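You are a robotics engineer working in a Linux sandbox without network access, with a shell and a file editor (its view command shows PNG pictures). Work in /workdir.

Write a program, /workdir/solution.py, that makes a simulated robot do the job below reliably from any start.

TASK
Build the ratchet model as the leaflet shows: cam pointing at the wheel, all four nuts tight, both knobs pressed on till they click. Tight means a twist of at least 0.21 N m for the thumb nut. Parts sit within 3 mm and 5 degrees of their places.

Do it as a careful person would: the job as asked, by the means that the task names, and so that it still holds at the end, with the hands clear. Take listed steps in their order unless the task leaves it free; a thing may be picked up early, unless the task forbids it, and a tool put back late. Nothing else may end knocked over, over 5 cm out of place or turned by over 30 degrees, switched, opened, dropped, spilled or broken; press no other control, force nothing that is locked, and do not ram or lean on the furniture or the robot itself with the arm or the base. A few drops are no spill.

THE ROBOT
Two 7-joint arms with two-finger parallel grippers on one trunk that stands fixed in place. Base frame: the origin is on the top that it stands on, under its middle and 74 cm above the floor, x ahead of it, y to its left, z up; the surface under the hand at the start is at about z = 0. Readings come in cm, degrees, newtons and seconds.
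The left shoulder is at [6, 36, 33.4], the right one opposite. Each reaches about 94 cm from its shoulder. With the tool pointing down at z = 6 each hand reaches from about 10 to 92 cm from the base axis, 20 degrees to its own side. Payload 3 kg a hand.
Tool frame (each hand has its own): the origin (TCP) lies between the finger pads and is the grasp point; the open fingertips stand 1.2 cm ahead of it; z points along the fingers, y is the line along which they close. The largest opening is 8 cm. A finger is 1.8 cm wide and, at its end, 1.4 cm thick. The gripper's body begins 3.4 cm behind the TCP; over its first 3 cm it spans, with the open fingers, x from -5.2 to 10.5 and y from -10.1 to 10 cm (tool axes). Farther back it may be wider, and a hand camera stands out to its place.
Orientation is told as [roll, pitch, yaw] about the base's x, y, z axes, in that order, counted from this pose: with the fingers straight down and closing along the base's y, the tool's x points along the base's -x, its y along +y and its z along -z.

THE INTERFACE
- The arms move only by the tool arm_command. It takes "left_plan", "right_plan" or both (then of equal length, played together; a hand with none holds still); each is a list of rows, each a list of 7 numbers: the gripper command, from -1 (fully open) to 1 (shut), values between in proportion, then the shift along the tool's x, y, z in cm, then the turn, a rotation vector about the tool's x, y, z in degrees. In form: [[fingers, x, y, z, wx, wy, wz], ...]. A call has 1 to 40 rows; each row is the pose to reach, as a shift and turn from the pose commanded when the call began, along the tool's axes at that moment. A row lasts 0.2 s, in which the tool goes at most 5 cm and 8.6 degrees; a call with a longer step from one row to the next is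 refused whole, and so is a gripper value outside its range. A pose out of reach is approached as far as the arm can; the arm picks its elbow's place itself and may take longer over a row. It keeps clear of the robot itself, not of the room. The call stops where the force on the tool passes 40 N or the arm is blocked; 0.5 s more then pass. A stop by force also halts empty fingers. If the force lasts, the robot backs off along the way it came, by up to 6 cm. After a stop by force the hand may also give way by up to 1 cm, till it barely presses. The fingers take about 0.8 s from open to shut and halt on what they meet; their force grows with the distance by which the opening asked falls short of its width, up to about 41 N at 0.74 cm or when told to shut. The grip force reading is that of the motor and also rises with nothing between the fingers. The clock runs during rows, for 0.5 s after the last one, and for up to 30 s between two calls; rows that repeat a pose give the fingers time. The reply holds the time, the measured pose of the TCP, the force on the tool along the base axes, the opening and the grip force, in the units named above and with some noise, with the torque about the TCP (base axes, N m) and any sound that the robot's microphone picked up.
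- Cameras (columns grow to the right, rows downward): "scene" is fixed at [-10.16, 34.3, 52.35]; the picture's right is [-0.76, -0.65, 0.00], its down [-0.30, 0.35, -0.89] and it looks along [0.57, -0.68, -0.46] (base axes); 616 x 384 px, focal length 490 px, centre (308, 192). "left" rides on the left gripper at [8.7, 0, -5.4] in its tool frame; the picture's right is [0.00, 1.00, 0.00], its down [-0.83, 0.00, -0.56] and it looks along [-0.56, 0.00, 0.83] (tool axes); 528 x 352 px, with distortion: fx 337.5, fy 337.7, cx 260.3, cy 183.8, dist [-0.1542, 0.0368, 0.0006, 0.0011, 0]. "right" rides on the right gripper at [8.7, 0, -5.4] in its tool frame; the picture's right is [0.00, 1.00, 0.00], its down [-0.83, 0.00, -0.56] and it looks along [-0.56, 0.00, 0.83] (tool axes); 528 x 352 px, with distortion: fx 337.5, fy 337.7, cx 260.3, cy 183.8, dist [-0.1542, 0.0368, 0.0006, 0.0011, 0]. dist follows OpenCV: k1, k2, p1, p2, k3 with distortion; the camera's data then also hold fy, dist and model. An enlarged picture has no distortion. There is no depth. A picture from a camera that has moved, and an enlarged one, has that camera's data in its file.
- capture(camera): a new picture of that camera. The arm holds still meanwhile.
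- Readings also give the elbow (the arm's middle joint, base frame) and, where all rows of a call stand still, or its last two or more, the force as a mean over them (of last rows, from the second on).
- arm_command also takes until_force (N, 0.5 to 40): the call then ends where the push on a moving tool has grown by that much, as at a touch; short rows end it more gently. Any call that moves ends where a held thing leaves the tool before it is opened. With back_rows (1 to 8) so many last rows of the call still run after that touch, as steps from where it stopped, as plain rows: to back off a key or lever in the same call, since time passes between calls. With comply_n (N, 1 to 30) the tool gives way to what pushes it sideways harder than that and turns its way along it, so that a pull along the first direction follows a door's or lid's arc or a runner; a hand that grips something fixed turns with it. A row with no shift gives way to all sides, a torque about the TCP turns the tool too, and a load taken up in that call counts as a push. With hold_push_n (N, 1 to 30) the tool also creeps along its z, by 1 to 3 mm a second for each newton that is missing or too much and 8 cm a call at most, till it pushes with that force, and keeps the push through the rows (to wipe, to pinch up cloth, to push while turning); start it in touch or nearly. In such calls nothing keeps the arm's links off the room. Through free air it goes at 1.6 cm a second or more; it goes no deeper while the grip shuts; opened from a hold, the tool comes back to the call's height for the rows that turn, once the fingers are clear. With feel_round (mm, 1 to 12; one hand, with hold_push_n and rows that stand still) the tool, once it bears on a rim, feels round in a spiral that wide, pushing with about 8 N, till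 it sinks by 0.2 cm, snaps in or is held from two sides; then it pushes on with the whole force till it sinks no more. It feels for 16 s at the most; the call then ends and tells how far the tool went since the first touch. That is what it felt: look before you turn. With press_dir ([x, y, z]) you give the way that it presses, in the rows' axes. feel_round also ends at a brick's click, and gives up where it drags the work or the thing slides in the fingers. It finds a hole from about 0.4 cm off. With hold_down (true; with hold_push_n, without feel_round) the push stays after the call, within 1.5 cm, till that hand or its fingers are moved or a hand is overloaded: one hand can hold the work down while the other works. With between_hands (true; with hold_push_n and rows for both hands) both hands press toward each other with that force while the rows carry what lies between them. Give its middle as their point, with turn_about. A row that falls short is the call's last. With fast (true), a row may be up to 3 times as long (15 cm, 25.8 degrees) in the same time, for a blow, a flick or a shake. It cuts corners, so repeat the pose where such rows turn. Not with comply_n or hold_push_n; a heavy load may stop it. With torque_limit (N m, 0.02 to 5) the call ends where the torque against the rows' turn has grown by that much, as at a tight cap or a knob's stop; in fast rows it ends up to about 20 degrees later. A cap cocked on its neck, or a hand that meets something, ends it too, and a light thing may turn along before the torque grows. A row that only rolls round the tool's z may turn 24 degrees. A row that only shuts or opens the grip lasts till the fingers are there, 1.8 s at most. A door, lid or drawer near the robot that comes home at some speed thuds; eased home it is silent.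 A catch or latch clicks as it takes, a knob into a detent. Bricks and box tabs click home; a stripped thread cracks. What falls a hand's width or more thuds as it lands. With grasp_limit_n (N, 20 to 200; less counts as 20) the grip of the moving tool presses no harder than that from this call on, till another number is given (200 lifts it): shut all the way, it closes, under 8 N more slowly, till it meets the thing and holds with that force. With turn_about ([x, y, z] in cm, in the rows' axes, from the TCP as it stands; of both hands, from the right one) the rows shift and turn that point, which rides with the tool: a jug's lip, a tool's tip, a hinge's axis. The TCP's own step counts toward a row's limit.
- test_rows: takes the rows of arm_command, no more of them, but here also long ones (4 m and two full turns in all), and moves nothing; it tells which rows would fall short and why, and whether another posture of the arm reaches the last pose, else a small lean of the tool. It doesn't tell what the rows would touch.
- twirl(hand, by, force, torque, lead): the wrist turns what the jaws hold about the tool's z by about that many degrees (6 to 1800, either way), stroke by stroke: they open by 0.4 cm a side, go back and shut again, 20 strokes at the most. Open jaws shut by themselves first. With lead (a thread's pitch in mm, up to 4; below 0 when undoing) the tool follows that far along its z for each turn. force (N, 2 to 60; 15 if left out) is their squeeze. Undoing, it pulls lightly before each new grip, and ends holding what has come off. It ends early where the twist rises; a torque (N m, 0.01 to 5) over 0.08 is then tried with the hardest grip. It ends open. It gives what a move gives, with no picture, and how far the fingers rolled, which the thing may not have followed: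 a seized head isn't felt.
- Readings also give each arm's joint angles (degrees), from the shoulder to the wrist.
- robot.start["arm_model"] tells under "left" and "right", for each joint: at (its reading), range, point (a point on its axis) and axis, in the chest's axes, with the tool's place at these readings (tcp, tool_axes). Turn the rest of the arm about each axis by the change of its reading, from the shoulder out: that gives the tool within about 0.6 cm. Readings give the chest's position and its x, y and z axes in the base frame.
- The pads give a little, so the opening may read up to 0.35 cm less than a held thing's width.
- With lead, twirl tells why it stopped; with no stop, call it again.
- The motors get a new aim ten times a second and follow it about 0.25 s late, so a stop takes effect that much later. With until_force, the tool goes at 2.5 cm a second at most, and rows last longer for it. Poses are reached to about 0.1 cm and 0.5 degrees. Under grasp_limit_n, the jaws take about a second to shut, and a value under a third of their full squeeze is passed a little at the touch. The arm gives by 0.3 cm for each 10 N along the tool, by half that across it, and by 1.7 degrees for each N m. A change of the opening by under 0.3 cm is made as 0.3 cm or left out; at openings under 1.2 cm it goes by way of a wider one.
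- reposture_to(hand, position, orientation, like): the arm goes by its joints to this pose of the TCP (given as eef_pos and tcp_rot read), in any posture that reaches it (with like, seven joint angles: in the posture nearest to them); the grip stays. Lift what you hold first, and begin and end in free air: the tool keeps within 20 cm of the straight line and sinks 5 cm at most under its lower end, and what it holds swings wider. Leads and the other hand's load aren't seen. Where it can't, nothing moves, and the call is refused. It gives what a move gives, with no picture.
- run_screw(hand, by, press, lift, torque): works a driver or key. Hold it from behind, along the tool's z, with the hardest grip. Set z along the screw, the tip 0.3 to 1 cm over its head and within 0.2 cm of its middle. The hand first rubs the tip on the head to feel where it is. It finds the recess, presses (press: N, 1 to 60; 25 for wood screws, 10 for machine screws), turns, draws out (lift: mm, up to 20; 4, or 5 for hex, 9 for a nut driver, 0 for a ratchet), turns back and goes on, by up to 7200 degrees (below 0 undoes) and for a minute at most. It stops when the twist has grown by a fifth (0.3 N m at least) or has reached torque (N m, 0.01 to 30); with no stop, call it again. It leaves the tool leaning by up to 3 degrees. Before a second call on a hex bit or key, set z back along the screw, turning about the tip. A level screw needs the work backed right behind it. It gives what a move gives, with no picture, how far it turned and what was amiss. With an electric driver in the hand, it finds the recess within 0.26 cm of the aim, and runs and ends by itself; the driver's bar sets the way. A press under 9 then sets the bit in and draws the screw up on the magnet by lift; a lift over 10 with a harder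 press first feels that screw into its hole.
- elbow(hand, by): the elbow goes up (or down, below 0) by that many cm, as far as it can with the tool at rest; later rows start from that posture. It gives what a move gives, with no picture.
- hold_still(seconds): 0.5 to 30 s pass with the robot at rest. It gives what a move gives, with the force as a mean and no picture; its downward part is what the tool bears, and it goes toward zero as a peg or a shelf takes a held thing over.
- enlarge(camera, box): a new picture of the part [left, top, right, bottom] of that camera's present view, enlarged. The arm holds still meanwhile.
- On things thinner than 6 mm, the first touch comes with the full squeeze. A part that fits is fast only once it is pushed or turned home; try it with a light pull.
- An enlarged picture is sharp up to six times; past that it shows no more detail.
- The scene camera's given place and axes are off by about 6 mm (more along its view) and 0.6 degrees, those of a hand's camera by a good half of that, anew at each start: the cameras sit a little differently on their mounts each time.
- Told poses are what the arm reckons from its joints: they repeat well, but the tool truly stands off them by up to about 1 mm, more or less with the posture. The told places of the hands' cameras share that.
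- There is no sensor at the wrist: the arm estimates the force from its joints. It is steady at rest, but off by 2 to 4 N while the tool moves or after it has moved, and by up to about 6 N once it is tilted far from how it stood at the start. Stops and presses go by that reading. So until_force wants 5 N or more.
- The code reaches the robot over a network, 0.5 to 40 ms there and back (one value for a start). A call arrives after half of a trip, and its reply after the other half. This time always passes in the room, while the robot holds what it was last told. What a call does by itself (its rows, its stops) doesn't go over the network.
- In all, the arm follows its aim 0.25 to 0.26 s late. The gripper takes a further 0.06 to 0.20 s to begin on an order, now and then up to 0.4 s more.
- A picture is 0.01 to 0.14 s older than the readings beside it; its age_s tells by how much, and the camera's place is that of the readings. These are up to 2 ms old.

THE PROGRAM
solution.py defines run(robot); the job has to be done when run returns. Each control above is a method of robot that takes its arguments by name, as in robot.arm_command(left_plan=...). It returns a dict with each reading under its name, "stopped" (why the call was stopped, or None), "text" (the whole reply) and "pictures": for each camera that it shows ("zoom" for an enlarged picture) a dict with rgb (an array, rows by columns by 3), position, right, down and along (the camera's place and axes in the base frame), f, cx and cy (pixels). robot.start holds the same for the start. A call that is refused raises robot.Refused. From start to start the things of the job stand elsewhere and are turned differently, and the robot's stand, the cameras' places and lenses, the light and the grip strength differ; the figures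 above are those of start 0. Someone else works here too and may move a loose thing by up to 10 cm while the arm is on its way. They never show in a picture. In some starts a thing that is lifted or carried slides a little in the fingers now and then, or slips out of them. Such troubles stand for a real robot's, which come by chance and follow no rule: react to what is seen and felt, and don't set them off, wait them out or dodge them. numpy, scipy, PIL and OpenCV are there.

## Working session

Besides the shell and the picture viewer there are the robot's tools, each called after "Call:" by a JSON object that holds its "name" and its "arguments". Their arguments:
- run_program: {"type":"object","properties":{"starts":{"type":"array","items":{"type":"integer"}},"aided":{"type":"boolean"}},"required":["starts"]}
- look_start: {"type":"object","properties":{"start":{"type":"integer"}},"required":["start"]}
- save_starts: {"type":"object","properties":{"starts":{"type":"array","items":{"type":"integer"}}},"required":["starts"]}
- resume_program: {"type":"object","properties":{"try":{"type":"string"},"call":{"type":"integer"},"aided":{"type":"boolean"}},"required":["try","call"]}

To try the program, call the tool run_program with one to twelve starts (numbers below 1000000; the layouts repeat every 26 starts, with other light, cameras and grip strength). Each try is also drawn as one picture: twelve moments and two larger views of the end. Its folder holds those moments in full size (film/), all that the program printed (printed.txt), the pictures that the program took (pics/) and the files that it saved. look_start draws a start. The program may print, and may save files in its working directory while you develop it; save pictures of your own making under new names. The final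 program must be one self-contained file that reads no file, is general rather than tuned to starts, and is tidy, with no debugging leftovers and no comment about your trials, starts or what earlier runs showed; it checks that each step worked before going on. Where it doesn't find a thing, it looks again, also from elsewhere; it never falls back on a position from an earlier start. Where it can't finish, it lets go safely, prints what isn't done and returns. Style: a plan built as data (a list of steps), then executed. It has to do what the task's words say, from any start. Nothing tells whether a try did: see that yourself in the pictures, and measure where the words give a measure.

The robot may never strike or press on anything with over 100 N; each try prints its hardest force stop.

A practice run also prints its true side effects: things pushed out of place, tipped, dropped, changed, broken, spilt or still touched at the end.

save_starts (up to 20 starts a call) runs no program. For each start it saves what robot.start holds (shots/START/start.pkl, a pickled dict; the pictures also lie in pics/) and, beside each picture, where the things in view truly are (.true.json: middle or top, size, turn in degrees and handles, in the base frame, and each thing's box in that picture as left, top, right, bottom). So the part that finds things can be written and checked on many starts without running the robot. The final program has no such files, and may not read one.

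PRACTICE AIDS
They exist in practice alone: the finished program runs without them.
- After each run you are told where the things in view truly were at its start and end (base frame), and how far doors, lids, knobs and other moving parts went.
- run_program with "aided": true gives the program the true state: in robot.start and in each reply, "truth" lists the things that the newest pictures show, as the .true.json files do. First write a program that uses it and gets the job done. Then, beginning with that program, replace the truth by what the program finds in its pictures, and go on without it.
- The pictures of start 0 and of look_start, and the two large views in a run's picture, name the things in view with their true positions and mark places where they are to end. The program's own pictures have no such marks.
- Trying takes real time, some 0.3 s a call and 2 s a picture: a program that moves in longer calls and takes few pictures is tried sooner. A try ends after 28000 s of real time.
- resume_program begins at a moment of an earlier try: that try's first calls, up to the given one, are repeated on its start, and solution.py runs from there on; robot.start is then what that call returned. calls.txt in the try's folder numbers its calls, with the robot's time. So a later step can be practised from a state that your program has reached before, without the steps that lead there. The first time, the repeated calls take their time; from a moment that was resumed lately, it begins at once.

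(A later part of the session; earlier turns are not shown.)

Call:
{"name": "run_program", "arguments": {"starts": [40,37,39,44,49,50,43,45,46,34,32,33], "aided": true}}

```text
start 40: the program ran to its end; ended at 1738 s after 1100 calls; force stops 0; side effects: none; picture: runs/065_start40/film.png
truly, at the start (base frame, cm): ratchet model base middle [32.5, -12.0, 3.7], turned -90.0 degrees; wide bronze bush middle [15.3, 9.9, 0.5], turned 101.0 degrees; toothed ratchet wheel middle [28.1, 11.6, 2.5], turned -106.0 degrees; green model pawl middle [24.8, -35.9, 1.1], turned -141.0 degrees; red model pawl middle [17.4, -25.7, 1.1], turned 135.0 degrees; yellow selector cam middle [12.2, 16.3, 2.9], turned 31.0 degrees; black spring block middle [40.9, -49.9, 1.1], turned 171.0 degrees; cover spacer middle [20.6, -10.0, 1.9], turned -155.0 degrees; cover spacer middle [49.7, -38.1, 1.9], turned -86.0 degrees; cover spacer middle [42.6, -43.8, 1.9], turned 21.0 degrees; cover spacer middle [59.9, -47.3, 1.9], turned -76.0 degrees; clear model cover middle [42.5, 13.0, 1.2], turned -90.0 degrees; thumb nut middle [41.8, -26.9, 0.8], turned -159.0 degrees; thumb nut middle [38.0, -34.4, 0.8], turned -84.0 degrees; thumb nut middle [32.1, -26.7, 0.8], turned -118.0 degrees; thumb nut middle [33.9, -45.4, 0.8], turned 122.0 degrees
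truly, at the end (base frame, cm): ratchet model base middle [32.5, -12.0, 3.7], turned -90.0 degrees; toothed ratchet wheel middle [32.5, -8.2, 5.1], turned -169.0 degrees; green model pawl middle [35.6, -14.6, 2.7], turned -91.0 degrees; red model pawl middle [29.5, -14.6, 2.7], turned -89.0 degrees; yellow selector cam middle [32.5, -14.4, 4.5], turned -92.0 degrees; black spring block middle [37.3, -13.7, 2.7], turned -91.0 degrees; black spring block middle [17.9, -44.7, 1.1], turned 135.0 degrees; cover spacer middle [20.6, -10.0, 1.9], turned -155.0 degrees; cover spacer middle [49.7, -38.1, 1.9], turned -86.0 degrees; clear model cover middle [14.6, 8.6, 1.2], turned -30.0 degrees; thumb nut middle [41.8, -26.9, 0.8], turned -159.0 degrees; thumb nut middle [38.0, -34.4, 0.8], turned -84.0 degrees; thumb nut middle [32.1, -26.7, 0.8], turned -118.0 degrees; big purple knob middle [45.4, -7.8, 1.6], turned -143.0 degrees; small yellow knob middle [46.8, -16.4, 1.1], turned -6.0 degrees; model leaflet middle [62.4, -12.0, 13.3], turned -90.0 degrees
spring block to its place | 1601 put the spring block beside the red pawl: no way was found to bring the spring block to its place | 1620 put the spring block beside the red pawl: no way was found to bring the spring block to its place | 1639 put the spring block beside the red pawl: no way was found to bring the spring block to its place | 1659 put the spring block beside the red pawl: no way was found to bring the spring block to its place | 1679 put the spring block beside the red pawl: no way was found to bring the spring block to its place | 1698 put the spring block beside the red pawl: no way was found to bring the spring block to its place | 1718 put the spring block beside the red pawl: no way was found to bring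 the spring block to its place | 1737 put the spring block beside the red pawl: no way was found to bring the spring block to its place | 1737 GAVE UP 8 | 1737 real 1900s

start 37: the program ran to its end; ended at 1918 s after 1407 calls; force stops 5, the hardest at 40 N; side effects: none; picture: runs/065_start37/film.png
truly, at the start (base frame, cm): ratchet model base middle [32.5, -17.0, 3.7], turned -90.0 degrees; wide bronze bush middle [18.1, -31.5, 0.5], turned -69.0 degrees; toothed ratchet wheel middle [16.4, -8.5, 2.5], turned -53.0 degrees; green model pawl middle [18.9, -48.9, 1.1], turned 111.0 degrees; red model pawl middle [35.7, -45.9, 1.1], turned 12.0 degrees; yellow selector cam middle [14.5, 15.2, 2.9], turned -45.0 degrees; black spring block middle [34.3, -53.0, 1.1], turned -86.0 degrees; black spring block middle [18.5, -26.1, 1.1], turned -112.0 degrees; cover spacer middle [14.2, -19.8, 1.9], turned 128.0 degrees; cover spacer middle [23.3, -37.4, 1.9], turned 91.0 degrees; cover spacer middle [43.6, -21.6, 1.9], turned -67.0 degrees; cover spacer middle [25.9, -44.4, 1.9], turned -167.0 degrees; clear model cover middle [36.4, 8.8, 1.2], turned -92.0 degrees; thumb nut middle [30.0, -34.7, 0.8], turned -118.0 degrees; thumb nut middle [47.4, -40.4, 0.8], turned -60.0 degrees; thumb nut middle [37.4, -37.0, 0.8], turned -110.0 degrees
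truly, at the end (base frame, cm): ratchet model base middle [32.4, -17.0, 3.7], turned -91.0 degrees; toothed ratchet wheel middle [32.4, -13.2, 5.1], turned -165.0 degrees; green model pawl middle [35.3, -19.6, 2.7], turned -90.0 degrees; red model pawl middle [29.4, -19.5, 2.7], turned -90.0 degrees; yellow selector cam middle [32.4, -19.5, 4.5], turned -91.0 degrees; black spring block middle [27.6, -18.7, 2.7], turned 89.0 degrees; black spring block middle [37.2, -18.8, 2.7], turned -91.0 degrees; cover spacer middle [26.3, -25.9, 3.5], turned 124.0 degrees; cover spacer middle [38.5, -8.1, 3.5], turned 5.0 degrees; cover spacer middle [38.3, -26.0, 3.5], turned 38.0 degrees; cover spacer middle [26.5, -7.9, 3.5], turned -75.0 degrees; clear model cover middle [32.5, -17.0, 6.5], turned -91.0 degrees; thumb nut middle [26.5, -7.9, 6.6], turned -63.0 degrees; thumb nut middle [26.3, -25.9, 6.6], turned 131.0 degrees; thumb nut middle [38.3, -26.1, 6.6], turned 35.0 degrees; thumb nut middle [38.5, -8.1, 6.6], turned 39.0 degrees
94 put the bush on the main post: the spring block is not between the fingers | 115 put the bush on the main post: the bush is not where it was | 132 put the bush on the main post: the bush is not where it was | 293 put the bush on the main post: reposture_to was refused: it found no way there; nothing moved | 642 put the cam between the pawls, pointing at the wheel: the cam stands otherwise than was thought | 1918 DONE | 1918 real 1713s

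start 39: the program ran to its end; ended at 1660 s after 1345 calls; force stops 1, the hardest at 40 N; side effects: none; picture: runs/065_start39/film.png
truly, at the start (base frame, cm): ratchet model base middle [30.9, -40.0, 3.7], turned 22.0 degrees; wide bronze bush middle [28.3, -4.7, 0.5], turned 44.0 degrees; toothed ratchet wheel middle [27.3, -17.7, 2.5], turned -106.0 degrees; red model pawl middle [15.5, -75.2, 1.1], turned -95.0 degrees; yellow selector cam middle [14.4, -16.3, 2.9], turned -24.0 degrees; black spring block middle [53.0, -72.8, 1.1], turned 136.0 degrees; cover spacer middle [49.7, -29.4, 1.9], turned -15.0 degrees; cover spacer middle [39.2, -61.5, 1.9], turned -103.0 degrees; cover spacer middle [26.5, -59.1, 1.9], turned 79.0 degrees; cover spacer middle [41.5, -57.6, 1.9], turned -109.0 degrees; clear model cover middle [42.1, -13.0, 1.2], turned -86.0 degrees; thumb nut middle [31.6, -55.8, 0.8], turned 96.0 degrees; thumb nut middle [44.9, -61.9, 0.8], turned -173.0 degrees; thumb nut middle [31.3, -63.6, 0.8], turned -70.0 degrees; thumb nut middle [45.7, -74.9, 0.8], turned -41.0 degrees; big purple knob middle [48.5, -36.7, 1.6], turned 69.0 degrees
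truly, at the end (base frame, cm): ratchet model base middle [37.6, -32.8, 3.7], turned 66.0 degrees; toothed ratchet wheel middle [36.1, -36.3, 5.1], turned -95.0 degrees; green model pawl middle [35.8, -29.2, 2.7], turned 64.0 degrees; red model pawl middle [41.4, -31.6, 2.7], turned 66.0 degrees; yellow selector cam middle [38.6, -30.5, 4.5], turned 67.0 degrees; black spring block middle [42.7, -33.0, 2.7], turned -114.0 degrees; black spring block middle [33.9, -29.2, 2.7], turned 66.0 degrees; cover spacer middle [35.7, -22.2, 3.5], turned -101.0 degrees; cover spacer middle [28.5, -38.6, 3.5], turned -167.0 degrees; cover spacer middle [39.4, -43.4, 3.5], turned -50.0 degrees; cover spacer middle [46.7, -27.0, 3.5], turned -3.0 degrees; clear model cover middle [37.5, -32.8, 6.5], turned 66.0 degrees; thumb nut middle [35.8, -22.1, 6.6], turned 30.0 degrees; thumb nut middle [46.7, -27.0, 6.6], turned -123.0 degrees; thumb nut middle [39.4, -43.4, 6.6], turned 63.0 degrees; thumb nut middle [28.5, -38.6, 6.6], turned 39.0 degrees
240 put the cam between the pawls, pointing at the wheel: the cam stands otherwise than was thought | 652 put the cover on the spacers: the cover does not go onto its post | 1660 DONE | 1660 real 1502s

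start 44: the program ran to its end; ended at 2345 s after 1598 calls; force stops 2, the hardest at 40 N; side effects: none; picture: runs/065_start44/film.png
truly, at the start (base frame, cm): ratchet model base middle [30.0, -36.8, 3.7], turned -93.0 degrees; wide bronze bush middle [14.5, -44.4, 0.5], turned 23.0 degrees; toothed ratchet wheel middle [7.9, -11.6, 2.5], turned -177.0 degrees; green model pawl middle [47.7, -66.5, 1.1], turned -148.0 degrees; red model pawl middle [16.7, -61.7, 1.1], turned 126.0 degrees; yellow selector cam middle [18.8, -10.3, 2.9], turned 123.0 degrees; black spring block middle [16.6, -26.6, 1.1], turned 122.0 degrees; black spring block middle [15.4, -71.1, 1.1], turned 12.0 degrees; cover spacer middle [26.8, -68.7, 1.9], turned 34.0 degrees; cover spacer middle [36.9, -61.2, 1.9], turned 91.0 degrees; cover spacer middle [22.4, -54.5, 1.9], turned 112.0 degrees; cover spacer middle [42.9, -60.5, 1.9], turned -152.0 degrees; clear model cover middle [34.1, -6.6, 1.2], turned -98.0 degrees; thumb nut middle [38.0, -54.5, 0.8], turned -42.0 degrees; thumb nut middle [31.3, -57.0, 0.8], turned 49.0 degrees; thumb nut middle [35.9, -71.4, 0.8], turned -77.0 degrees
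truly, at the end (base frame, cm): ratchet model base middle [36.0, -37.7, 3.7], turned -104.0 degrees; toothed ratchet wheel middle [37.0, -34.1, 5.1], turned -145.0 degrees; green model pawl middle [38.3, -41.0, 2.7], turned -104.0 degrees; red model pawl middle [32.5, -39.5, 2.7], turned -104.0 degrees; yellow selector cam middle [35.5, -40.1, 4.5], turned -103.0 degrees; black spring block middle [40.3, -40.6, 2.7], turned -103.0 degrees; black spring block middle [31.0, -38.3, 2.7], turned 76.0 degrees; cover spacer middle [44.0, -30.5, 3.5], turned 98.0 degrees; cover spacer middle [39.7, -47.9, 3.5], turned -119.0 degrees; cover spacer middle [28.0, -45.0, 3.5], turned 80.0 degrees; cover spacer middle [32.4, -27.6, 3.5], turned -178.0 degrees; clear model cover middle [36.1, -37.8, 6.5], turned -104.0 degrees; thumb nut middle [39.7, -47.9, 6.6], turned -35.0 degrees; thumb nut middle [28.0, -45.0, 6.6], turned -111.0 degrees; thumb nut middle [44.0, -30.5, 6.6], turned -62.0 degrees; thumb nut middle [32.4, -27.6, 6.6], turned 52.0 degrees
 | 2080 put the yellow knob on its shaft: no way was found to bring the yellow knob to its place | 2113 put the yellow knob on its shaft: no way was found to bring the yellow knob to its place | 2146 put the yellow knob on its shaft: no way was found to bring the yellow knob to its place | 2180 put the yellow knob on its shaft: no way was found to bring the yellow knob to its place | 2212 put the yellow knob on its shaft: no way was found to bring the yellow knob to its place | 2246 put the yellow knob on its shaft: no way was found to bring the yellow knob to its place | 2279 put the yellow knob on its shaft: no way was found to bring the yellow knob to its place | 2312 put the yellow knob on its shaft: no way was found to bring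 the yellow knob to its place | 2345 put the yellow knob on its shaft: no way was found to bring the yellow knob to its place | 2345 GAVE UP 24 | 2345 real 2232s

start 49: the program ran to its end; ended at 1454 s after 1147 calls; force stops 1, the hardest at 40 N; side effects: none; picture: runs/065_start49/film.png
truly, at the start (base frame, cm): ratchet model base middle [32.5, -12.0, 3.7], turned -90.0 degrees; wide bronze bush middle [19.5, -14.5, 0.5], turned 49.0 degrees; toothed ratchet wheel middle [14.4, 9.9, 2.5], turned 3.0 degrees; green model pawl middle [35.3, -28.8, 1.1], turned -149.0 degrees; red model pawl middle [21.7, -39.2, 1.1], turned 26.0 degrees; yellow selector cam middle [22.8, 16.3, 2.9], turned -88.0 degrees; black spring block middle [21.2, -21.9, 1.1], turned -142.0 degrees; black spring block middle [10.7, -15.1, 1.1], turned 26.0 degrees; cover spacer middle [48.7, -35.0, 1.9], turned 120.0 degrees; cover spacer middle [46.2, -17.6, 1.9], turned -14.0 degrees; cover spacer middle [34.0, -38.2, 1.9], turned -27.0 degrees; cover spacer middle [27.3, -49.5, 1.9], turned 136.0 degrees; clear model cover middle [42.1, 13.9, 1.2], turned -100.0 degrees; thumb nut middle [45.6, -27.0, 0.8], turned -112.0 degrees; thumb nut middle [38.5, -37.7, 0.8], turned -85.0 degrees; thumb nut middle [21.7, -28.3, 0.8], turned -23.0 degrees
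truly, at the end (base frame, cm): ratchet model base middle [32.4, -12.0, 3.7], turned -91.0 degrees; toothed ratchet wheel middle [32.5, -8.1, 5.1], turned -74.0 degrees; green model pawl middle [35.4, -14.6, 2.7], turned -91.0 degrees; red model pawl middle [29.4, -14.5, 2.7], turned -91.0 degrees; yellow selector cam middle [32.4, -14.4, 4.5], turned -92.0 degrees; black spring block middle [27.6, -13.7, 2.7], turned 89.0 degrees; black spring block middle [37.2, -13.8, 2.7], turned -91.0 degrees; cover spacer middle [38.3, -21.1, 3.5], turned 137.0 degrees; cover spacer middle [38.6, -3.1, 3.5], turned 94.0 degrees; clear model cover middle [32.5, -12.0, 6.5], turned -91.0 degrees; thumb nut middle [38.2, -21.1, 6.6], turned -30.0 degrees; thumb nut middle [38.6, -3.1, 6.6], turned -14.0 degrees; thumb nut middle [26.2, -20.8, 6.6], turned 155.0 degrees; thumb nut middle [26.6, -2.8, 6.6], turned 27.0 degrees; big purple knob middle [32.5, -8.1, 7.7], turned 166.0 degrees; small yellow knob middle [32.4, -15.0, 7.2], turned 163.0 degrees
164 put the green pawl on its pin: the green pawl is not where it was | 1454 DONE | 1454 real 1271s

start 50: the program ran to its end; ended at 2041 s after 1491 calls; force stops 6, the hardest at 40 N; side effects: none; picture: runs/065_start50/film.png
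truly, at the start (base frame, cm): ratchet model base middle [25.2, -12.9, 3.7], turned 1.0 degrees; wide bronze bush middle [47.0, -27.2, 0.5], turned 96.0 degrees; toothed ratchet wheel middle [14.7, 3.4, 2.5], turned -101.0 degrees; green model pawl middle [28.6, -26.0, 1.1], turned 161.0 degrees; red model pawl middle [64.9, -52.3, 1.1], turned 103.0 degrees; yellow selector cam middle [22.9, 13.0, 2.9], turned 19.0 degrees; black spring block middle [19.3, -44.3, 1.1], turned -75.0 degrees; black spring block middle [36.7, -27.6, 1.1], turned 63.0 degrees; cover spacer middle [38.6, -59.5, 1.9], turned -102.0 degrees; cover spacer middle [44.8, -42.9, 1.9], turned 151.0 degrees; cover spacer middle [31.7, -49.4, 1.9], turned -153.0 degrees; cover spacer middle [44.2, -46.9, 1.9], turned -146.0 degrees; clear model cover middle [43.3, 8.8, 1.2], turned -174.0 degrees; thumb nut middle [41.3, -33.4, 0.8], turned -90.0 degrees; thumb nut middle [30.3, -44.5, 0.8], turned -134.0 degrees; thumb nut middle [36.8, -46.0, 0.8], turned -104.0 degrees
truly, at the end (base frame, cm): ratchet model base middle [26.3, -10.3, 3.7], turned -15.0 degrees; toothed ratchet wheel middle [22.6, -9.2, 5.1], turned 45.0 degrees; green model pawl middle [29.6, -8.0, 2.7], turned -15.0 degrees; red model pawl middle [28.0, -13.8, 2.7], turned -15.0 degrees; yellow selector cam middle [28.7, -10.9, 4.5], turned -16.0 degrees; black spring block middle [26.8, -15.3, 2.7], turned 165.0 degrees; black spring block middle [29.3, -6.1, 2.7], turned -15.0 degrees; cover spacer middle [19.2, -2.1, 3.5], turned -71.0 degrees; cover spacer middle [36.6, -6.8, 3.5], turned -57.0 degrees; cover spacer middle [16.0, -13.7, 3.5], turned 97.0 degrees; cover spacer middle [33.4, -18.3, 3.5], turned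 -172.0 degrees; clear model cover middle [26.3, -10.2, 6.5], turned -16.0 degrees; thumb nut middle [36.5, -6.8, 6.6], turned 58.0 degrees; thumb nut middle [33.4, -18.4, 6.6], turned -5.0 degrees; thumb nut middle [16.0, -13.7, 6.6], turned 113.0 degrees; thumb nut middle [19.2, -2.1, 6.6], turned -69.0 degrees
95 put the bush on the main post: the bush slipped out of the fingers | 210 put the green pawl on its pin: the green pawl slipped out of the fingers | 352 put the green pawl on its pin: the green pawl slipped out of the fingers | 468 put the green pawl on its pin: the right hand fell short | 683 put the red pawl on its pin: the red pawl slipped out of the fingers | 1078 put the cover on the spacers: the cover is not between the fingers | 2041 DONE | 2041 real 1932s

start 43: the program ran to its end; ended at 1737 s after 1291 calls; force stops 3, the hardest at 40 N; side effects: none; picture: runs/065_start43/film.png
truly, at the start (base frame, cm): ratchet model base middle [32.5, -42.0, 3.7], turned -90.0 degrees; wide bronze bush middle [24.0, -28.0, 0.5], turned -7.0 degrees; toothed ratchet wheel middle [21.8, -19.0, 2.5], turned 119.0 degrees; green model pawl middle [36.4, -78.7, 1.1], turned 7.0 degrees; red model pawl middle [15.1, -65.9, 1.1], turned -5.0 degrees; yellow selector cam middle [20.1, -4.8, 2.9], turned -83.0 degrees; black spring block middle [10.9, -55.2, 1.1], turned 106.0 degrees; black spring block middle [46.9, -52.9, 1.1], turned 4.0 degrees; cover spacer middle [27.8, -56.6, 1.9], turned -82.0 degrees; cover spacer middle [61.3, -70.5, 1.9], turned -132.0 degrees; cover spacer middle [20.4, -61.0, 1.9], turned 130.0 degrees; cover spacer middle [38.4, -57.3, 1.9], turned 103.0 degrees; clear model cover middle [42.7,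 -17.4, 1.2], turned -98.0 degrees; thumb nut middle [44.2, -57.5, 0.8], turned -174.0 degrees; thumb nut middle [29.9, -63.6, 0.8], turned -50.0 degrees; thumb nut middle [36.7, -72.5, 0.8], turned 81.0 degrees
truly, at the end (base frame, cm): ratchet model base middle [34.4, -40.9, 3.7], turned -97.0 degrees; toothed ratchet wheel middle [34.8, -37.1, 5.1], turned 72.0 degrees; green model pawl middle [37.1, -43.8, 2.7], turned -97.0 degrees; red model pawl middle [31.1, -43.1, 2.7], turned -96.0 degrees; yellow selector cam middle [34.1, -43.3, 4.5], turned -96.0 degrees; black spring block middle [38.9, -43.2, 2.7], turned -97.0 degrees; black spring block middle [29.4, -42.1, 2.7], turned 83.0 degrees; cover spacer middle [41.3, -32.6, 3.5], turned -31.0 degrees; cover spacer middle [39.2, -50.5, 3.5], turned -9.0 degrees; clear model cover middle [34.5, -40.9, 6.5], turned -97.0 degrees; thumb nut middle [39.3, -50.5, 6.6], turned -75.0 degrees; thumb nut middle [27.4, -49.1, 6.6], turned -107.0 degrees; thumb nut middle [29.5, -31.2, 6.6], turned -71.0 degrees; thumb nut middle [41.4, -32.6, 6.6], turned -39.0 degrees; big purple knob middle [34.8, -37.1, 7.7], turned 32.0 degrees; small yellow knob middle [34.0, -43.8, 7.2], turned 69.0 degrees
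321 put the cam between the pawls, pointing at the wheel: the cam stands otherwise than was thought | 1737 DONE | 1737 real 1705s

start 45: the program ran to its end; ended at 1703 s after 1293 calls; force stops 0; side effects: none; picture: runs/065_start45/film.png
truly, at the start (base frame, cm): ratchet model base middle [19.1, -3.6, 3.7], turned -177.0 degrees; wide bronze bush middle [25.7, 12.4, 0.5], turned -133.0 degrees; toothed ratchet wheel middle [16.0, 13.6, 2.5], turned 115.0 degrees; green model pawl middle [21.0, -18.9, 1.1], turned 82.0 degrees; red model pawl middle [30.4, -44.5, 1.1], turned 3.0 degrees; yellow selector cam middle [26.4, 21.3, 2.9], turned -108.0 degrees; black spring block middle [41.8, -27.0, 1.1], turned -90.0 degrees; black spring block middle [47.1, -36.8, 1.1], turned -161.0 degrees; cover spacer middle [43.6, -12.3, 1.9], turned 91.0 degrees; cover spacer middle [60.3, -40.1, 1.9], turned -75.0 degrees; cover spacer middle [10.2, -18.7, 1.9], turned 74.0 degrees; cover spacer middle [31.8, -17.7, 1.9], turned -160.0 degrees; clear model cover middle [43.4, 13.6, 1.2], turned -87.0 degrees; thumb nut middle [26.8, -29.4, 0.8], turned -100.0 degrees; thumb nut middle [36.4, -31.2, 0.8], turned -86.0 degrees; thumb nut middle [36.8, -42.6, 0.8], turned 96.0 degrees
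truly, at the end (base frame, cm): ratchet model base middle [24.7, -8.8, 3.7], turned 170.0 degrees; toothed ratchet wheel middle [28.4, -9.4, 5.1], turned 53.0 degrees; green model pawl middle [21.6, -11.3, 2.7], turned 169.0 degrees; red model pawl middle [22.7, -5.3, 2.7], turned 172.0 degrees; yellow selector cam middle [22.3, -8.4, 4.5], turned 169.0 degrees; black spring block middle [22.1, -13.2, 2.7], turned 171.0 degrees; black spring block middle [23.8, -3.8, 2.7], turned -10.0 degrees; cover spacer middle [32.6, -16.2, 3.5], turned 2.0 degrees; cover spacer middle [34.5, -4.4, 3.5], turned 26.0 degrees; clear model cover middle [24.7, -8.9, 6.5], turned 170.0 degrees; thumb nut middle [14.8, -13.1, 6.6], turned -169.0 degrees; thumb nut middle [16.9, -1.3, 6.6], turned -137.0 degrees; thumb nut middle [34.6, -4.4, 6.6], turned -21.0 degrees; thumb nut middle [32.5, -16.3, 6.6], turned 140.0 degrees; big purple knob middle [28.4, -9.4, 7.7], turned -33.0 degrees; small yellow knob middle [21.8, -8.3, 7.2], turned -56.0 degrees
657 put the spacer on stud 1: reposture_to was refused: it found no way there; nothing moved | 1703 DONE | 1703 real 1613s

start 46: the program ran to its end; ended at 1186 s after 827 calls; force stops 0; side effects: none; picture: runs/065_start46/film.png
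truly, at the start (base frame, cm): ratchet model base middle [25.4, -44.9, 3.7], turned 93.0 degrees; wide bronze bush middle [37.8, -34.0, 0.5], turned -38.0 degrees; toothed ratchet wheel middle [7.2, -21.3, 2.5], turned -145.0 degrees; green model pawl middle [30.1, -76.9, 1.1], turned 73.0 degrees; red model pawl middle [47.2, -73.8, 1.1], turned 51.0 degrees; yellow selector cam middle [21.8, -14.4, 2.9], turned 40.0 degrees; black spring block middle [24.7, -81.2, 1.1], turned -43.0 degrees; black spring block middle [38.2, -51.9, 1.1], turned -37.0 degrees; cover spacer middle [54.7, -73.4, 1.9], turned 34.0 degrees; cover spacer middle [20.1, -69.6, 1.9], turned -147.0 degrees; cover spacer middle [50.0, -64.7, 1.9], turned -16.0 degrees; cover spacer middle [48.4, -56.2, 1.9], turned -135.0 degrees; clear model cover middle [42.6, -14.9, 1.2], turned -89.0 degrees; thumb nut middle [38.4, -46.4, 0.8], turned -158.0 degrees; thumb nut middle [36.2, -61.6, 0.8], turned -80.0 degrees; thumb nut middle [26.4, -67.6, 0.8], turned -144.0 degrees
truly, at the end (base frame, cm): ratchet model base middle [33.2, -40.3, 3.7], turned 77.0 degrees; toothed ratchet wheel middle [32.4, -44.0, 5.1], turned 175.0 degrees; green model pawl middle [30.9, -37.0, 2.7], turned 76.0 degrees; red model pawl middle [36.8, -38.4, 2.7], turned 77.0 degrees; yellow selector cam middle [33.8, -37.9, 4.5], turned 75.0 degrees; black spring block middle [24.7, -81.2, 1.1], turned -43.0 degrees; black spring block middle [29.0, -37.4, 2.7], turned 77.0 degrees; cover spacer middle [20.1, -69.6, 1.9], turned -147.0 degrees; cover spacer middle [50.0, -64.7, 1.9], turned -16.0 degrees; cover spacer middle [26.0, -18.0, 1.9], turned 21.0 degrees; clear model cover middle [42.6, -14.9, 1.2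], turned -89.0 degrees; thumb nut middle [54.0, -10.2, 0.8], turned -130.0 degrees; thumb nut middle [36.2, -61.6, 0.8], turned -80.0 degrees; thumb nut middle [26.4, -67.6, 0.8], turned -144.0 degrees; thumb nut middle [37.4, -73.0, 0.8], turned -49.0 degrees; big purple knob middle [43.2, -67.7, 1.6], turned -175.0 degrees
e spring block to its place | 961 put the spring block beside the red pawl: no way was found to bring the spring block to its place | 993 put the spring block beside the red pawl: no way was found to bring the spring block to its place | 1025 put the spring block beside the red pawl: no way was found to bring the spring block to its place | 1057 put the spring block beside the red pawl: no way was found to bring the spring block to its place | 1089 put the spring block beside the red pawl: no way was found to bring the spring block to its place | 1122 put the spring block beside the red pawl: no way was found to bring the spring block to its place | 1154 put the spring block beside the red pawl: no way was found to bring the spring block to its place | 1185 put the spring block beside the red pawl: no way was found to bring the spring block to its place | 1185 GAVE UP 8 | 1185 real 1443s

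start 34: the program ran to its end; ended at 1531 s after 1198 calls; force stops 2, the hardest at 40 N; side effects: none; picture: runs/065_start34/film.png
truly, at the start (base frame, cm): ratchet model base middle [32.9, -9.8, 3.7], turned -86.0 degrees; wide bronze bush middle [15.8, 21.4, 0.5], turned 2.0 degrees; toothed ratchet wheel middle [26.4, 10.9, 2.5], turned 77.0 degrees; green model pawl middle [19.6, -1.1, 1.1], turned -166.0 degrees; red model pawl middle [29.0, -36.9, 1.1], turned 89.0 degrees; yellow selector cam middle [21.2, 21.2, 2.9], turned 48.0 degrees; black spring block middle [19.0, -23.0, 1.1], turned -9.0 degrees; black spring block middle [21.6, -37.4, 1.1], turned -100.0 degrees; cover spacer middle [58.9, -42.5, 1.9], turned 153.0 degrees; cover spacer middle [48.0, -43.5, 1.9], turned -60.0 degrees; cover spacer middle [56.8, -48.5, 1.9], turned 101.0 degrees; cover spacer middle [36.9, -26.0, 1.9], turned -52.0 degrees; clear model cover middle [41.2, 14.5, 1.2], turned -94.0 degrees; thumb nut middle [46.6, -17.4, 0.8], turned -130.0 degrees; thumb nut middle [30.4, -26.5, 0.8], turned 165.0 degrees; thumb nut middle [34.6, -35.9, 0.8], turned -41.0 degrees
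truly, at the end (base frame, cm): ratchet model base middle [32.7, -9.8, 3.7], turned -88.0 degrees; toothed ratchet wheel middle [32.6, -6.0, 5.1], turned 7.0 degrees; green model pawl middle [35.8, -12.3, 2.7], turned -87.0 degrees; red model pawl middle [29.8, -12.5, 2.7], turned -87.0 degrees; yellow selector cam middle [32.8, -12.3, 4.5], turned -88.0 degrees; black spring block middle [37.6, -11.4, 2.7], turned -87.0 degrees; black spring block middle [28.0, -11.8, 2.7], turned 92.0 degrees; cover spacer middle [38.3, -0.7, 3.5], turned 54.0 degrees; cover spacer middle [39.1, -18.6, 3.5], turned 11.0 degrees; clear model cover middle [32.8, -9.8, 6.5], turned -88.0 degrees; thumb nut middle [39.1, -18.6, 6.6], turned -30.0 degrees; thumb nut middle [27.1, -19.1, 6.6], turned 102.0 degrees; thumb nut middle [26.4, -1.1, 6.6], turned -82.0 degrees; thumb nut middle [38.4, -0.6, 6.6], turned 43.0 degrees; big purple knob middle [32.6, -6.0, 7.7], turned -110.0 degrees; small yellow knob middle [32.9, -12.8, 7.2], turned -136.0 degrees
424 put the spacer on stud 2: the spacer is not where it was | 446 put the spacer on stud 2: the spacer is not where it was | 1531 DONE | 1531 real 1300s

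start 32: the program ran to its end; ended at 1583 s after 1236 calls; force stops 4, the hardest at 40 N; side effects: none; picture: runs/065_start32/film.png
truly, at the start (base frame, cm): ratchet model base middle [30.6, -32.1, 3.7], turned -89.0 degrees; wide bronze bush middle [13.6, -18.0, 0.5], turned 12.0 degrees; toothed ratchet wheel middle [26.0, -2.5, 2.5], turned -85.0 degrees; green model pawl middle [21.7, -48.4, 1.1], turned -63.0 degrees; yellow selector cam middle [15.4, 3.0, 2.9], turned 174.0 degrees; black spring block middle [12.5, -25.6, 1.1], turned -33.0 degrees; black spring block middle [44.8, -54.1, 1.1], turned -91.0 degrees; cover spacer middle [49.3, -40.1, 1.9], turned -38.0 degrees; cover spacer middle [37.0, -52.3, 1.9], turned 155.0 degrees; cover spacer middle [46.5, -48.6, 1.9], turned -125.0 degrees; clear model cover middle [41.5, -5.8, 1.2], turned -93.0 degrees; thumb nut middle [28.6, -46.3, 0.8], turned -105.0 degrees; thumb nut middle [35.8, -47.6, 0.8], turned -137.0 degrees; thumb nut middle [38.9, -60.6, 0.8], turned 134.0 degrees; thumb nut middle [45.6, -66.4, 0.8], turned -56.0 degrees; big purple knob middle [47.8, -29.1, 1.6], turned 131.0 degrees
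truly, at the end (base frame, cm): ratchet model base middle [34.8, -30.7, 3.7], turned -88.0 degrees; toothed ratchet wheel middle [34.7, -26.9, 5.1], turned 140.0 degrees; green model pawl middle [37.8, -33.2, 2.7], turned -87.0 degrees; red model pawl middle [31.8, -33.4, 2.7], turned -87.0 degrees; yellow selector cam middle [34.9, -33.2, 4.5], turned -88.0 degrees; black spring block middle [30.0, -32.6, 2.7], turned 92.0 degrees; black spring block middle [39.6, -32.3, 2.7], turned -88.0 degrees; cover spacer middle [41.0, -39.5, 3.5], turned 93.0 degrees; cover spacer middle [28.5, -21.8, 3.5], turned 136.0 degrees; cover spacer middle [40.5, -21.6, 3.5], turned 57.0 degrees; cover spacer middle [29.0, -39.8, 3.5], turned 24.0 degrees; clear model cover middle [34.9, -30.6, 6.5], turned -89.0 degrees; thumb nut middle [29.0, -39.9, 6.6], turned 157.0 degrees; thumb nut middle [41.0, -39.5, 6.6], turned -120.0 degrees; thumb nut middle [28.5, -21.9, 6.6], turned -26.0 degrees; thumb nut middle [40.5, -21.5, 6.6], turned -133.0 degrees
503 put the spacer on stud 2: reposture_to was refused: it found no way there; nothing moved | 1583 DONE | 1583 real 1369s

start 33: the program ran to its end; ended at 1425 s after 1150 calls; force stops 5, the hardest at 40 N; side effects: none; picture: runs/065_start33/film.png
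truly, at the start (base frame, cm): ratchet model base middle [30.5, -10.0, 3.7], turned -91.0 degrees; wide bronze bush middle [20.0, -26.0, 0.5], turned 1.0 degrees; toothed ratchet wheel middle [18.9, 9.6, 2.5], turned -116.0 degrees; green model pawl middle [32.1, -34.5, 1.1], turned -17.0 degrees; red model pawl middle [49.4, -37.2, 1.1], turned -95.0 degrees; yellow selector cam middle [27.6, 26.4, 2.9], turned -44.0 degrees; black spring block middle [17.6, -3.6, 1.1], turned -136.0 degrees; black spring block middle [11.6, -15.3, 1.1], turned 71.0 degrees; cover spacer middle [39.8, -40.1, 1.9], turned -46.0 degrees; cover spacer middle [42.2, -20.1, 1.9], turned -131.0 degrees; cover spacer middle [43.3, -9.1, 1.9], turned -157.0 degrees; cover spacer middle [26.8, -25.6, 1.9], turned -16.0 degrees; clear model cover middle [43.0, 14.5, 1.2], turned -94.0 degrees; thumb nut middle [43.9, -30.0, 0.8], turned -27.0 degrees; thumb nut middle [24.8, -34.6, 0.8], turned -146.0 degrees; thumb nut middle [36.3, -27.6, 0.8], turned 66.0 degrees
truly, at the end (base frame, cm): ratchet model base middle [30.1, -10.0, 3.7], turned -93.0 degrees; toothed ratchet wheel middle [30.3, -6.2, 5.1], turned 120.0 degrees; green model pawl middle [33.0, -12.8, 2.7], turned -93.0 degrees; red model pawl middle [27.0, -12.5, 2.7], turned -92.0 degrees; yellow selector cam middle [30.0, -12.5, 4.5], turned -91.0 degrees; black spring block middle [34.8, -12.0, 2.7], turned -93.0 degrees; black spring block middle [25.3, -11.6, 2.7], turned 87.0 degrees; cover spacer middle [36.6, -1.4, 3.5], turned -73.0 degrees; cover spacer middle [35.6, -19.3, 3.5], turned 17.0 degrees; clear model cover middle [30.2, -10.0, 6.5], turned -93.0 degrees; thumb nut middle [24.6, -0.7, 6.6], turned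 -113.0 degrees; thumb nut middle [23.7, -18.7, 6.6], turned -122.0 degrees; thumb nut middle [35.7, -19.3, 6.6], turned 25.0 degrees; thumb nut middle [36.5, -1.3, 6.6], turned -77.0 degrees; big purple knob middle [30.3, -6.2, 7.7], turned 155.0 degrees; small yellow knob middle [30.0, -13.0, 7.2], turned 19.0 degrees
756 put the thumb nut on stud 2: reposture_to was refused: it found no way there; nothing moved | 766 put the thumb nut on stud 2: reposture_to was refused: it found no way there; nothing moved | 1425 DONE | 1425 real 1230s
```

```bash
cd /workdir; f(){ grep -v "REF\|STOP\| base base\| hold \|placed" runs/065_start$1/dbg.txt | awk "\$1>=$2 && \$1<=$3" | cut -c1-165; }; f 40 500 1500 | head -70; echo; f 46 500 900 | head -30; echo; f 44 1700 2100 | head -40
```

```text
 507    down 0.16 [-2.2  0.2  1.5]
 508    down 0.17 [-1.5  0.8  1.2]
 510    down 0.17 [-0.6  0.6  0.5]
 511    down 0.21 [ 0.4 -1.5 -0.8]
 516 == step 7 put the spring block beside the green pawl
 516   take spring block right lean -30 lift [ 0.   0.  10.5] cost 38/42 
 526    152 hover spring block [ 40.84 -50.31  -0.02 170.09] d [ 0.02  0.12 -0.02 -1.38] 0.96/0.84 T [40.9, -49.9, 1.1] 171.0 t0
 531    153 grasp spring block [ 40.65 -50.45  -0.04 161.35] d [-0.19 -0.15 -0.03 -8.74] 0.91/0.24 T [40.9, -49.9, 1.1] 171.0 t0
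 535    width 2.94 33.1
 556    down -0.01 [-0.6  0.   0.3]
 562 == step 8 put the spring block beside the red pawl
 610    touch [0.01 0.14 0.18] [-2.4  0.2  2.3] [   3.    18.2  -11.  -167.3  126.4  183.1    0.3]
 616    drawn [-0.2  -0.2  -0.76] [-6.8 -7.2  9.7] [  -3.    21.6    5.6 -160.6  128.5  188.8    8.9]
 640    164 inspect spring block [ 14.41 -47.59   0.53 142.36] d [ -1.22  -1.3   -1.47 142.36] 0.91/1.00 T [15.0, -46.7, 1.0] 143.0 t44
 668    touch [ 0.06 -0.02  0.15] [-2.1  0.2  2.9] [  -7.    18.4    2.5 -165.4  139.3  187.6  132.2]
 673    drawn [-0.47 -0.18 -0.83] [-11.4  -4.8   9.9] [  -9.9   23.5   12.1 -156.1  144.1  193.2  133.4]
 697    165 inspect spring block [ 16.85 -44.94   0.48 -49.12] d [  0.54   0.24  -1.52 -49.12] 0.94/1.00 T [16.0, -45.6, 1.0] 131.0 t136
 722    touch [ 0.03 -0.02  0.01] [-1.9 -1.   2.8] [  -8.6   18.5    6.5 -164.3  139.8  188.4  144.4]
 728    drawn [-0.42 -0.23 -0.93] [-8.6 -4.8  9.3] [  -9.9   23.8   14.1 -154.7  144.   193.6  145.9]
 751    166 inspect spring block [ 17.23 -45.54   0.78 135.96] d [ -0.86  -0.71  -1.22 135.96] 0.86/1.00 T [17.9, -44.7, 1.1] 135.0 t90
 778    167 inspect spring block [ 32.24 -14.17   3.04 -91.27] d [ -1.53   1.87   1.04 -91.27] 0.51/0.78 T [37.3, -13.7, 2.7] -91.0 t0
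 801    168 inspect spring block [ 37.79 -13.73   1.57 -91.04] d [ -0.59   0.69  -0.43 -91.04] 0.72/0.64 T [37.3, -13.7, 2.7] -91.0 t0
 832    169 inspect spring block [ 37.47 -54.54  -1.61 174.05] d [ -0.43  -0.64  -3.61 174.05] 0.47/1.00 T [37.3, -13.7, 2.7] -91.0 t0
 846    170 inspect spring block [ 13.79 -47.33   7.97  90.74] d [ 0.3  -0.42  5.97 90.74] 0.00/1.00 T [17.9, -44.7, 1.1] 135.0 t90
 876    171 inspect spring block [ 26.66  -9.66   0.13 -90.33] d [ -0.25   1.79  -1.87 -90.33] 0.89/0.32 T [37.3, -13.7, 2.7] -91.0 t0
 894    172 inspect spring block [ 33.66 -46.23   0.47 -72.38] d [ -1.19   0.27  -1.53 -72.38] 0.44/0.87 T [37.3, -13.7, 2.7] -91.0 t0
 920    173 inspect spring block [ 17.22 -45.52   0.77 134.99] d [ -0.06  -2.26  -1.23 134.99] 0.94/1.00 T [17.9, -44.7, 1.1] 135.0 t90
 941    174 inspect spring block [ 43.05 -44.97   1.6  -58.39] d [  1.53  -1.7   -0.4  -58.39] 0.36/0.76 T [37.3, -13.7, 2.7] -91.0 t0
 970    175 inspect spring block [ 17.18 -45.53   0.71 135.19] d [ -2.08  -2.21  -1.29 135.19] 0.93/1.00 T [17.9, -44.7, 1.1] 135.0 t90
 992    176 inspect spring block [ 39.68 -21.64  -1.12 -87.33] d [  0.35   0.15  -3.12 -87.33] 0.47/0.73 T [37.3, -13.7, 2.7] -91.0 t0
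1008    177 inspect spring block [ 23.61 -54.8   -2.1  179.01] d [  0.83  -0.9   -4.1  179.01] 0.56/0.76 T [37.3, -13.7, 2.7] -91.0 t0
1035    178 inspect spring block [ 31.8  -27.93   0.02 142.43] d [ -1.07  -0.43  -1.98 142.43] 0.50/0.48 T [37.3, -13.7, 2.7] -91.0 t0
1050    179 inspect spring block [ 22.35 -53.83  -1.89   0.27] d [ 0.15 -3.14 -3.89  0.27] 0.39/1.00 T [17.9, -44.7, 1.1] 135.0 t90
1061    180 inspect spring block [  11.43  -41.11    2.49 -141.08] d [  -0.06    1.29    0.49 -141.08] 0.32/0.83 T [37.3, -13.7, 2.7] -91.0 t0
1090    181 inspect spring block [ 17.26 -45.51   0.74 135.35] d [ -3.05  -0.32  -1.26 135.35] 0.88/1.00 T [17.9, -44.7, 1.1] 135.0 t90
1109    182 inspect spring block [ 70.22 -38.6    7.85 -42.27] d [ -1.68  -1.81   5.85 -42.27] 0.29/1.00 T [37.3, -13.7, 2.7] -91.0 t0
1128    183 inspect spring block [ 58.94 -38.44   7.85 -36.  ] d [ -0.39  -3.55   5.85 -36.  ] 0.00/1.00 T [37.3, -13.7, 2.7] -91.0 t0
1157    184 inspect spring block [ 25.44  -8.7    0.14 179.83] d [ -1.16  -0.14  -1.86 179.83] 0.66/0.27 T [37.3, -13.7, 2.7] -91.0 t0
1182    185 inspect spring block [ 69.19 -38.82   8.09 -11.2 ] d [ -1.9   -4.2    6.09 -11.2 ] 0.28/1.00 T [37.3, -13.7, 2.7] -91.0 t0
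1209    186 inspect spring block [ 67.99 -35.69   7.06  -8.91] d [-1.16  2.61  5.06 -8.91] 0.34/1.00 T [37.3, -13.7, 2.7] -91.0 t0
1227    187 inspect spring block [ 32.74 -14.14   1.67 -88.86] d [  1.1   -0.69  -0.33 -88.86] 0.78/0.33 T [37.3, -13.7, 2.7] -91.0 t0
1261    188 inspect spring block [ 38.51 -11.94   6.11 -91.11] d [  1.55  -1.5    4.11 -91.11] 0.38/1.00 T [37.3, -13.7, 2.7] -91.0 t0
1285    189 inspect spring block [  46.7    -8.44   -1.12 -113.7 ] d [  -0.34    1.13   -3.12 -113.7 ] 0.14/0.34 T [37.3, -13.7, 2.7] -91.0 t0
1313    190 inspect spring block [ 6.86  0.44  5.53 87.13] d [ 1.08  1.15  3.53 87.13] 0.25/1.00 T [37.3, -13.7, 2.7] -91.0 t0
1332    191 inspect spring block [ 23.27  29.28  -1.14 178.01] d [  0.16   0.92  -3.14 178.01] 0.46/0.95 T [37.3, -13.7, 2.7] -91.0 t0
1348    192 inspect spring block [   9.79   28.94    0.2  -139.75] d [  -1.76    0.87   -1.8  -139.75] 0.38/1.00 T [37.3, -13.7, 2.7] -91.0 t0
1389    193 inspect spring block [ 40.07  -8.74   1.29 -90.91] d [ -0.48  -1.82  -0.71 -90.91] 0.47/0.48 T [37.3, -13.7, 2.7] -91.0 t0
1408    194 inspect spring block [39.2  20.05  7.85 48.  ] d [ 5.3  -5.48  5.85 48.  ] 0.00/0.57 T [37.3, -13.7, 2.7] -91.0 t0
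1428    195 inspect spring block [ 39.37  22.62   7.85 108.  ] d [  5.26  -5.78   5.85 108.  ] 0.00/0.41 T [37.3, -13.7, 2.7] -91.0 t0
1462    196 inspect spring block [ 31.57  30.51   1.99 174.61] d [  1.65   1.12  -0.01 174.61] 0.61/0.96 T [37.3, -13.7, 2.7] -91.0 t0
1462   take cover right lean 0 lift [ 0.   0.  10.5] cost 18/12 
1483    197 hover cover [ 42.7   12.99  -0.01 -90.27] d [ 0.22  0.05 -0.01 -0.18] 0.81/1.00 T [42.5, 13.0, 1.2] -90.0 t0
1488    198 grasp cover [ 42.87  13.05   0.02 -88.3 ] d [0.17 0.06 0.03 1.97] 0.76/0.34 T [42.5, 13.0, 1.2] -90.0 t0
1491    width 0.99 33.1
1494    SOUND : thud
1494    SOUND : thud
1494 put the spring block beside the red pawl: the cover slipped out of the fingers
1499    199 identify cover [ 37.31  13.79  -0.03 -78.47] d [   0.08    0.07   -0.03 -178.47] 0.87/0.76 T [37.2, 13.9, 1.2] -79.0 t0
1499   take cover right lean 0 lift [ 0.   0.  10.5] cost 18/12 

 505 == step 5 put the red pawl on its pin
 505   take red pawl right lean 0 lift [ 0.   0.  10.5] cost 25/50 
 516    193 hover red pawl [ 48.5  -72.13   0.01  49.6 ] d [-0.03  0.04  0.01 -0.36] 0.91/1.00 T [47.2, -73.8, 1.1] 51.0 t0
 521    194 grasp red pawl [ 48.46 -72.15  -0.01  49.49] d [-0.04 -0.02 -0.02 -0.11] 0.97/0.95 T [47.2, -73.8, 1.1] 51.0 t0
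 524    width 1.9 38.9
 542    down 1.71 [-1.7 -3.2  1.7]
 544    down -0.05 [-1.1 -0.5  3. ]
 549 == step 6 put the cam between the pawls, pointing at the wheel
 549   take cam right lean 12 lift [ 0.   0.  10.5] cost 40/27 
 564    205 hover cam [ 22.19 -14.03  -0.01  39.67] d [-0.13 -0.04 -0.01  0.19] 0.83/1.00 T [21.8, -14.4, 2.9] 40.0 t0
 569    206 grasp cam [ 22.21 -14.04   0.    42.17] d [ 0.03 -0.01  0.01  2.5 ] 0.89/0.81 T [21.8, -14.4, 2.9] 40.0 t0
 573    width 1.12 38.7
 591    down -0.04 [0.6 0.2 1.9]
 597 == step 7 put the spring block beside the green pawl
 597   take spring block right lean 12 lift [ 0.   0.  10.5] cost 26/11 
 621    215 hover spring block [  59.54  -10.24    0.03 -150.37] d [-0.04  0.03  0.03 -0.1 ] 0.99/1.00 T [59.3, -9.9, 1.1] -150.0 t0
 626    216 grasp spring block [  59.56  -10.26    0.01 -149.62] d [ 0.02 -0.03 -0.03  0.75] 0.99/1.00 T [59.3, -9.9, 1.1] -150.0 t0
 629    width 2.91 38.6
 646   take spring block left lean 0 lift [ 0.   0.  10.5] cost 19/30 
 660    217 hover spring block [ 30.68 -17.73   0.   120.06] d [-0.07  0.01  0.    0.28] 0.99/1.00 T [31.0, -17.5, 1.1] 120.0 t0
 665    218 grasp spring block [ 30.68 -17.75  -0.04 120.05] d [ 0.01 -0.01 -0.04 -0.02] 0.99/1.00 T [31.0, -17.5, 1.1] 120.0 t0
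 668    width 2.91 39.2
 681    down -0.02 [0.6 0.8 5.8]
 686 == step 8 put the spring block beside the red pawl
 690    228 identify wheel [  7.39 -50.39  -0.    -0.03] d [ 0.33 -0.36 -0.   -0.03] 0.07/0.76 T [32.4, -44.0, 5.1] 175.0 t0
 709    234 inspect spring block [ 55.24 -47.8    3.01 143.44] d [  0.27   0.03   1.01 143.44] 0.57/1.00 T [29.0, -37.4, 2.7] 77.0 t0
 709   take yellow knob right lean 0 lift [ 0.   0.  10.5] cost 14/27 
 748    235 hover yellow knob [ 48.27 -46.18  -0.     4.46] d [-0.07  0.1  -0.    1.2 ] 0.93/1.00 
 753    236 grasp yellow knob [ 48.28 -46.15  -0.     2.  ] d [ 0.02  0.03 -0.   -1.26] 0.80/0.74 
 757    width 2.51 39.6

1701    225 hover thumb nut [ 35.9  -71.35  -0.    -4.3 ] d [-0.13  0.06 -0.   -4.62] 0.98/1.00 T [35.9, -71.4, 0.8] -77.0 t0
1707    226 grasp thumb nut [ 35.92 -71.34  -0.02   1.05] d [ 0.02  0.01 -0.02  0.74] 0.96/0.90 T [35.9, -71.4, 0.8] -77.0 t0
1710    width 2.69 37.8
1721    down 0.05 [ 0.7 -0.9  0.5]
1727 == step 23 tighten nut 4
1750    twists -0.041 [ 0.05 -0.08 -0.07 -0.06 -0.02 -0.03 -0.21 -0.09  0.   -0.01 -0.12 -0.13 -0.02  0.07  0.02 -0.11 -0.04 -0.05  0.    0.09]
1755    stroke 68/71 togo 2063 z 7.99 [-2.3 -3.1  2.8] -0.04
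1761    stroke 68/71 togo 1995 z 8.02 [-1.8 -0.4  2.2] -0.19
1767    stroke 67/71 togo 1928 z 7.97 [ 0.9 -6.2  2.4] -0.04
1773    stroke 68/71 togo 1859 z 8.03 [ 0.2 -5.3  3.2] -0.05
1780    stroke 68/71 togo 1791 z 7.97 [-1.7  0.   2.2] -0.02
1785    stroke 68/71 togo 1723 z 7.94 [ 0.3 -5.9  3.6] 0.06
1792    stroke 68/71 togo 1655 z 7.98 [-1.7  0.   2.4] -0.12
1797    stroke 68/71 togo 1588 z 7.85 [-0.4 -0.5  2.2] 0.02
1803    stroke 68/71 togo 1520 z 7.81 [-0.6 -7.8  3. ] -0.2
1810    stroke 68/71 togo 1452 z 7.85 [-2.4 -4.1  3.7] -0.08
1816    stroke 68/71 togo 1384 z 7.82 [-1.4 -1.9  1.9] 0.01
1822    stroke 68/71 togo 1316 z 7.80 [-3.4 -3.   3.1] -0.13
1828    stroke 68/71 togo 1248 z 7.75 [ 0.4  0.5 -0.5] 0.09
1834    stroke 67/71 togo 1181 z 7.75 [-1.3  0.4  2.9] -0.14
1840    stroke 67/71 togo 1114 z 7.83 [-5.2 -2.2  7.2] 0.0
1846    stroke 68/71 togo 1046 z 7.73 [ 2.9 -2.3  2.8] -0.01
1852    stroke 67/71 togo 979 z 7.70 [-2.4 -4.   3.1] -0.04
1858    stroke 68/71 togo 912 z 7.66 [-1.2  0.8  3.3] 0.0
1864    stroke 66/71 togo 845 z 7.66 [-4.7  2.9  3.3] -0.09
1870    stroke 67/71 togo 778 z 7.60 [-1.8 -3.2  3.6] -0.17
1876    stroke 67/71 togo 711 z 7.58 [-1.9  0.8  2.8] -0.22
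1882    stroke 67/71 togo 644 z 7.57 [-1.6  1.3  2.3] -0.04
1888    stroke 67/71 togo 577 z 7.50 [-1.3 -0.6  3.1] -0.22
1894    stroke 66/71 togo 511 z 7.56 [-2.3  1.2  5.9] -0.16
1900    stroke 67/71 togo 444 z 7.47 [-2.4 -3.9  3. ] -0.04
1907    stroke 67/71 togo 377 z 7.53 [-1.   0.   1.3] -0.15
1912    stroke 67/71 togo 311 z 7.39 [-1.  -1.1  3. ] 0.01
1918    stroke 67/71 togo 244 z 7.40 [-0.5 -0.3  1.8] -0.02
1924    stroke 67/71 togo 176 z 7.38 [-1.2 -0.2  2.5] -0.2
1930    stroke 67/71 togo 110 z 7.34 [-2.1 -1.9  1.6] -0.06
1936    stroke 66/71 togo 43 z 7.33 [ 0.3 -2.3  1.9] 0.26
1942    stroke 65/71 togo -22 z 7.19 [1.4 1.7 0.3] 0.1
1948    stroke 67/71 togo -89 z 7.44 [-0.2  0.1  3.1] 0.2
1954    stroke 47/71 togo -136 z 7.29 [ 1.1  2.7 -0.3] 0.26
```

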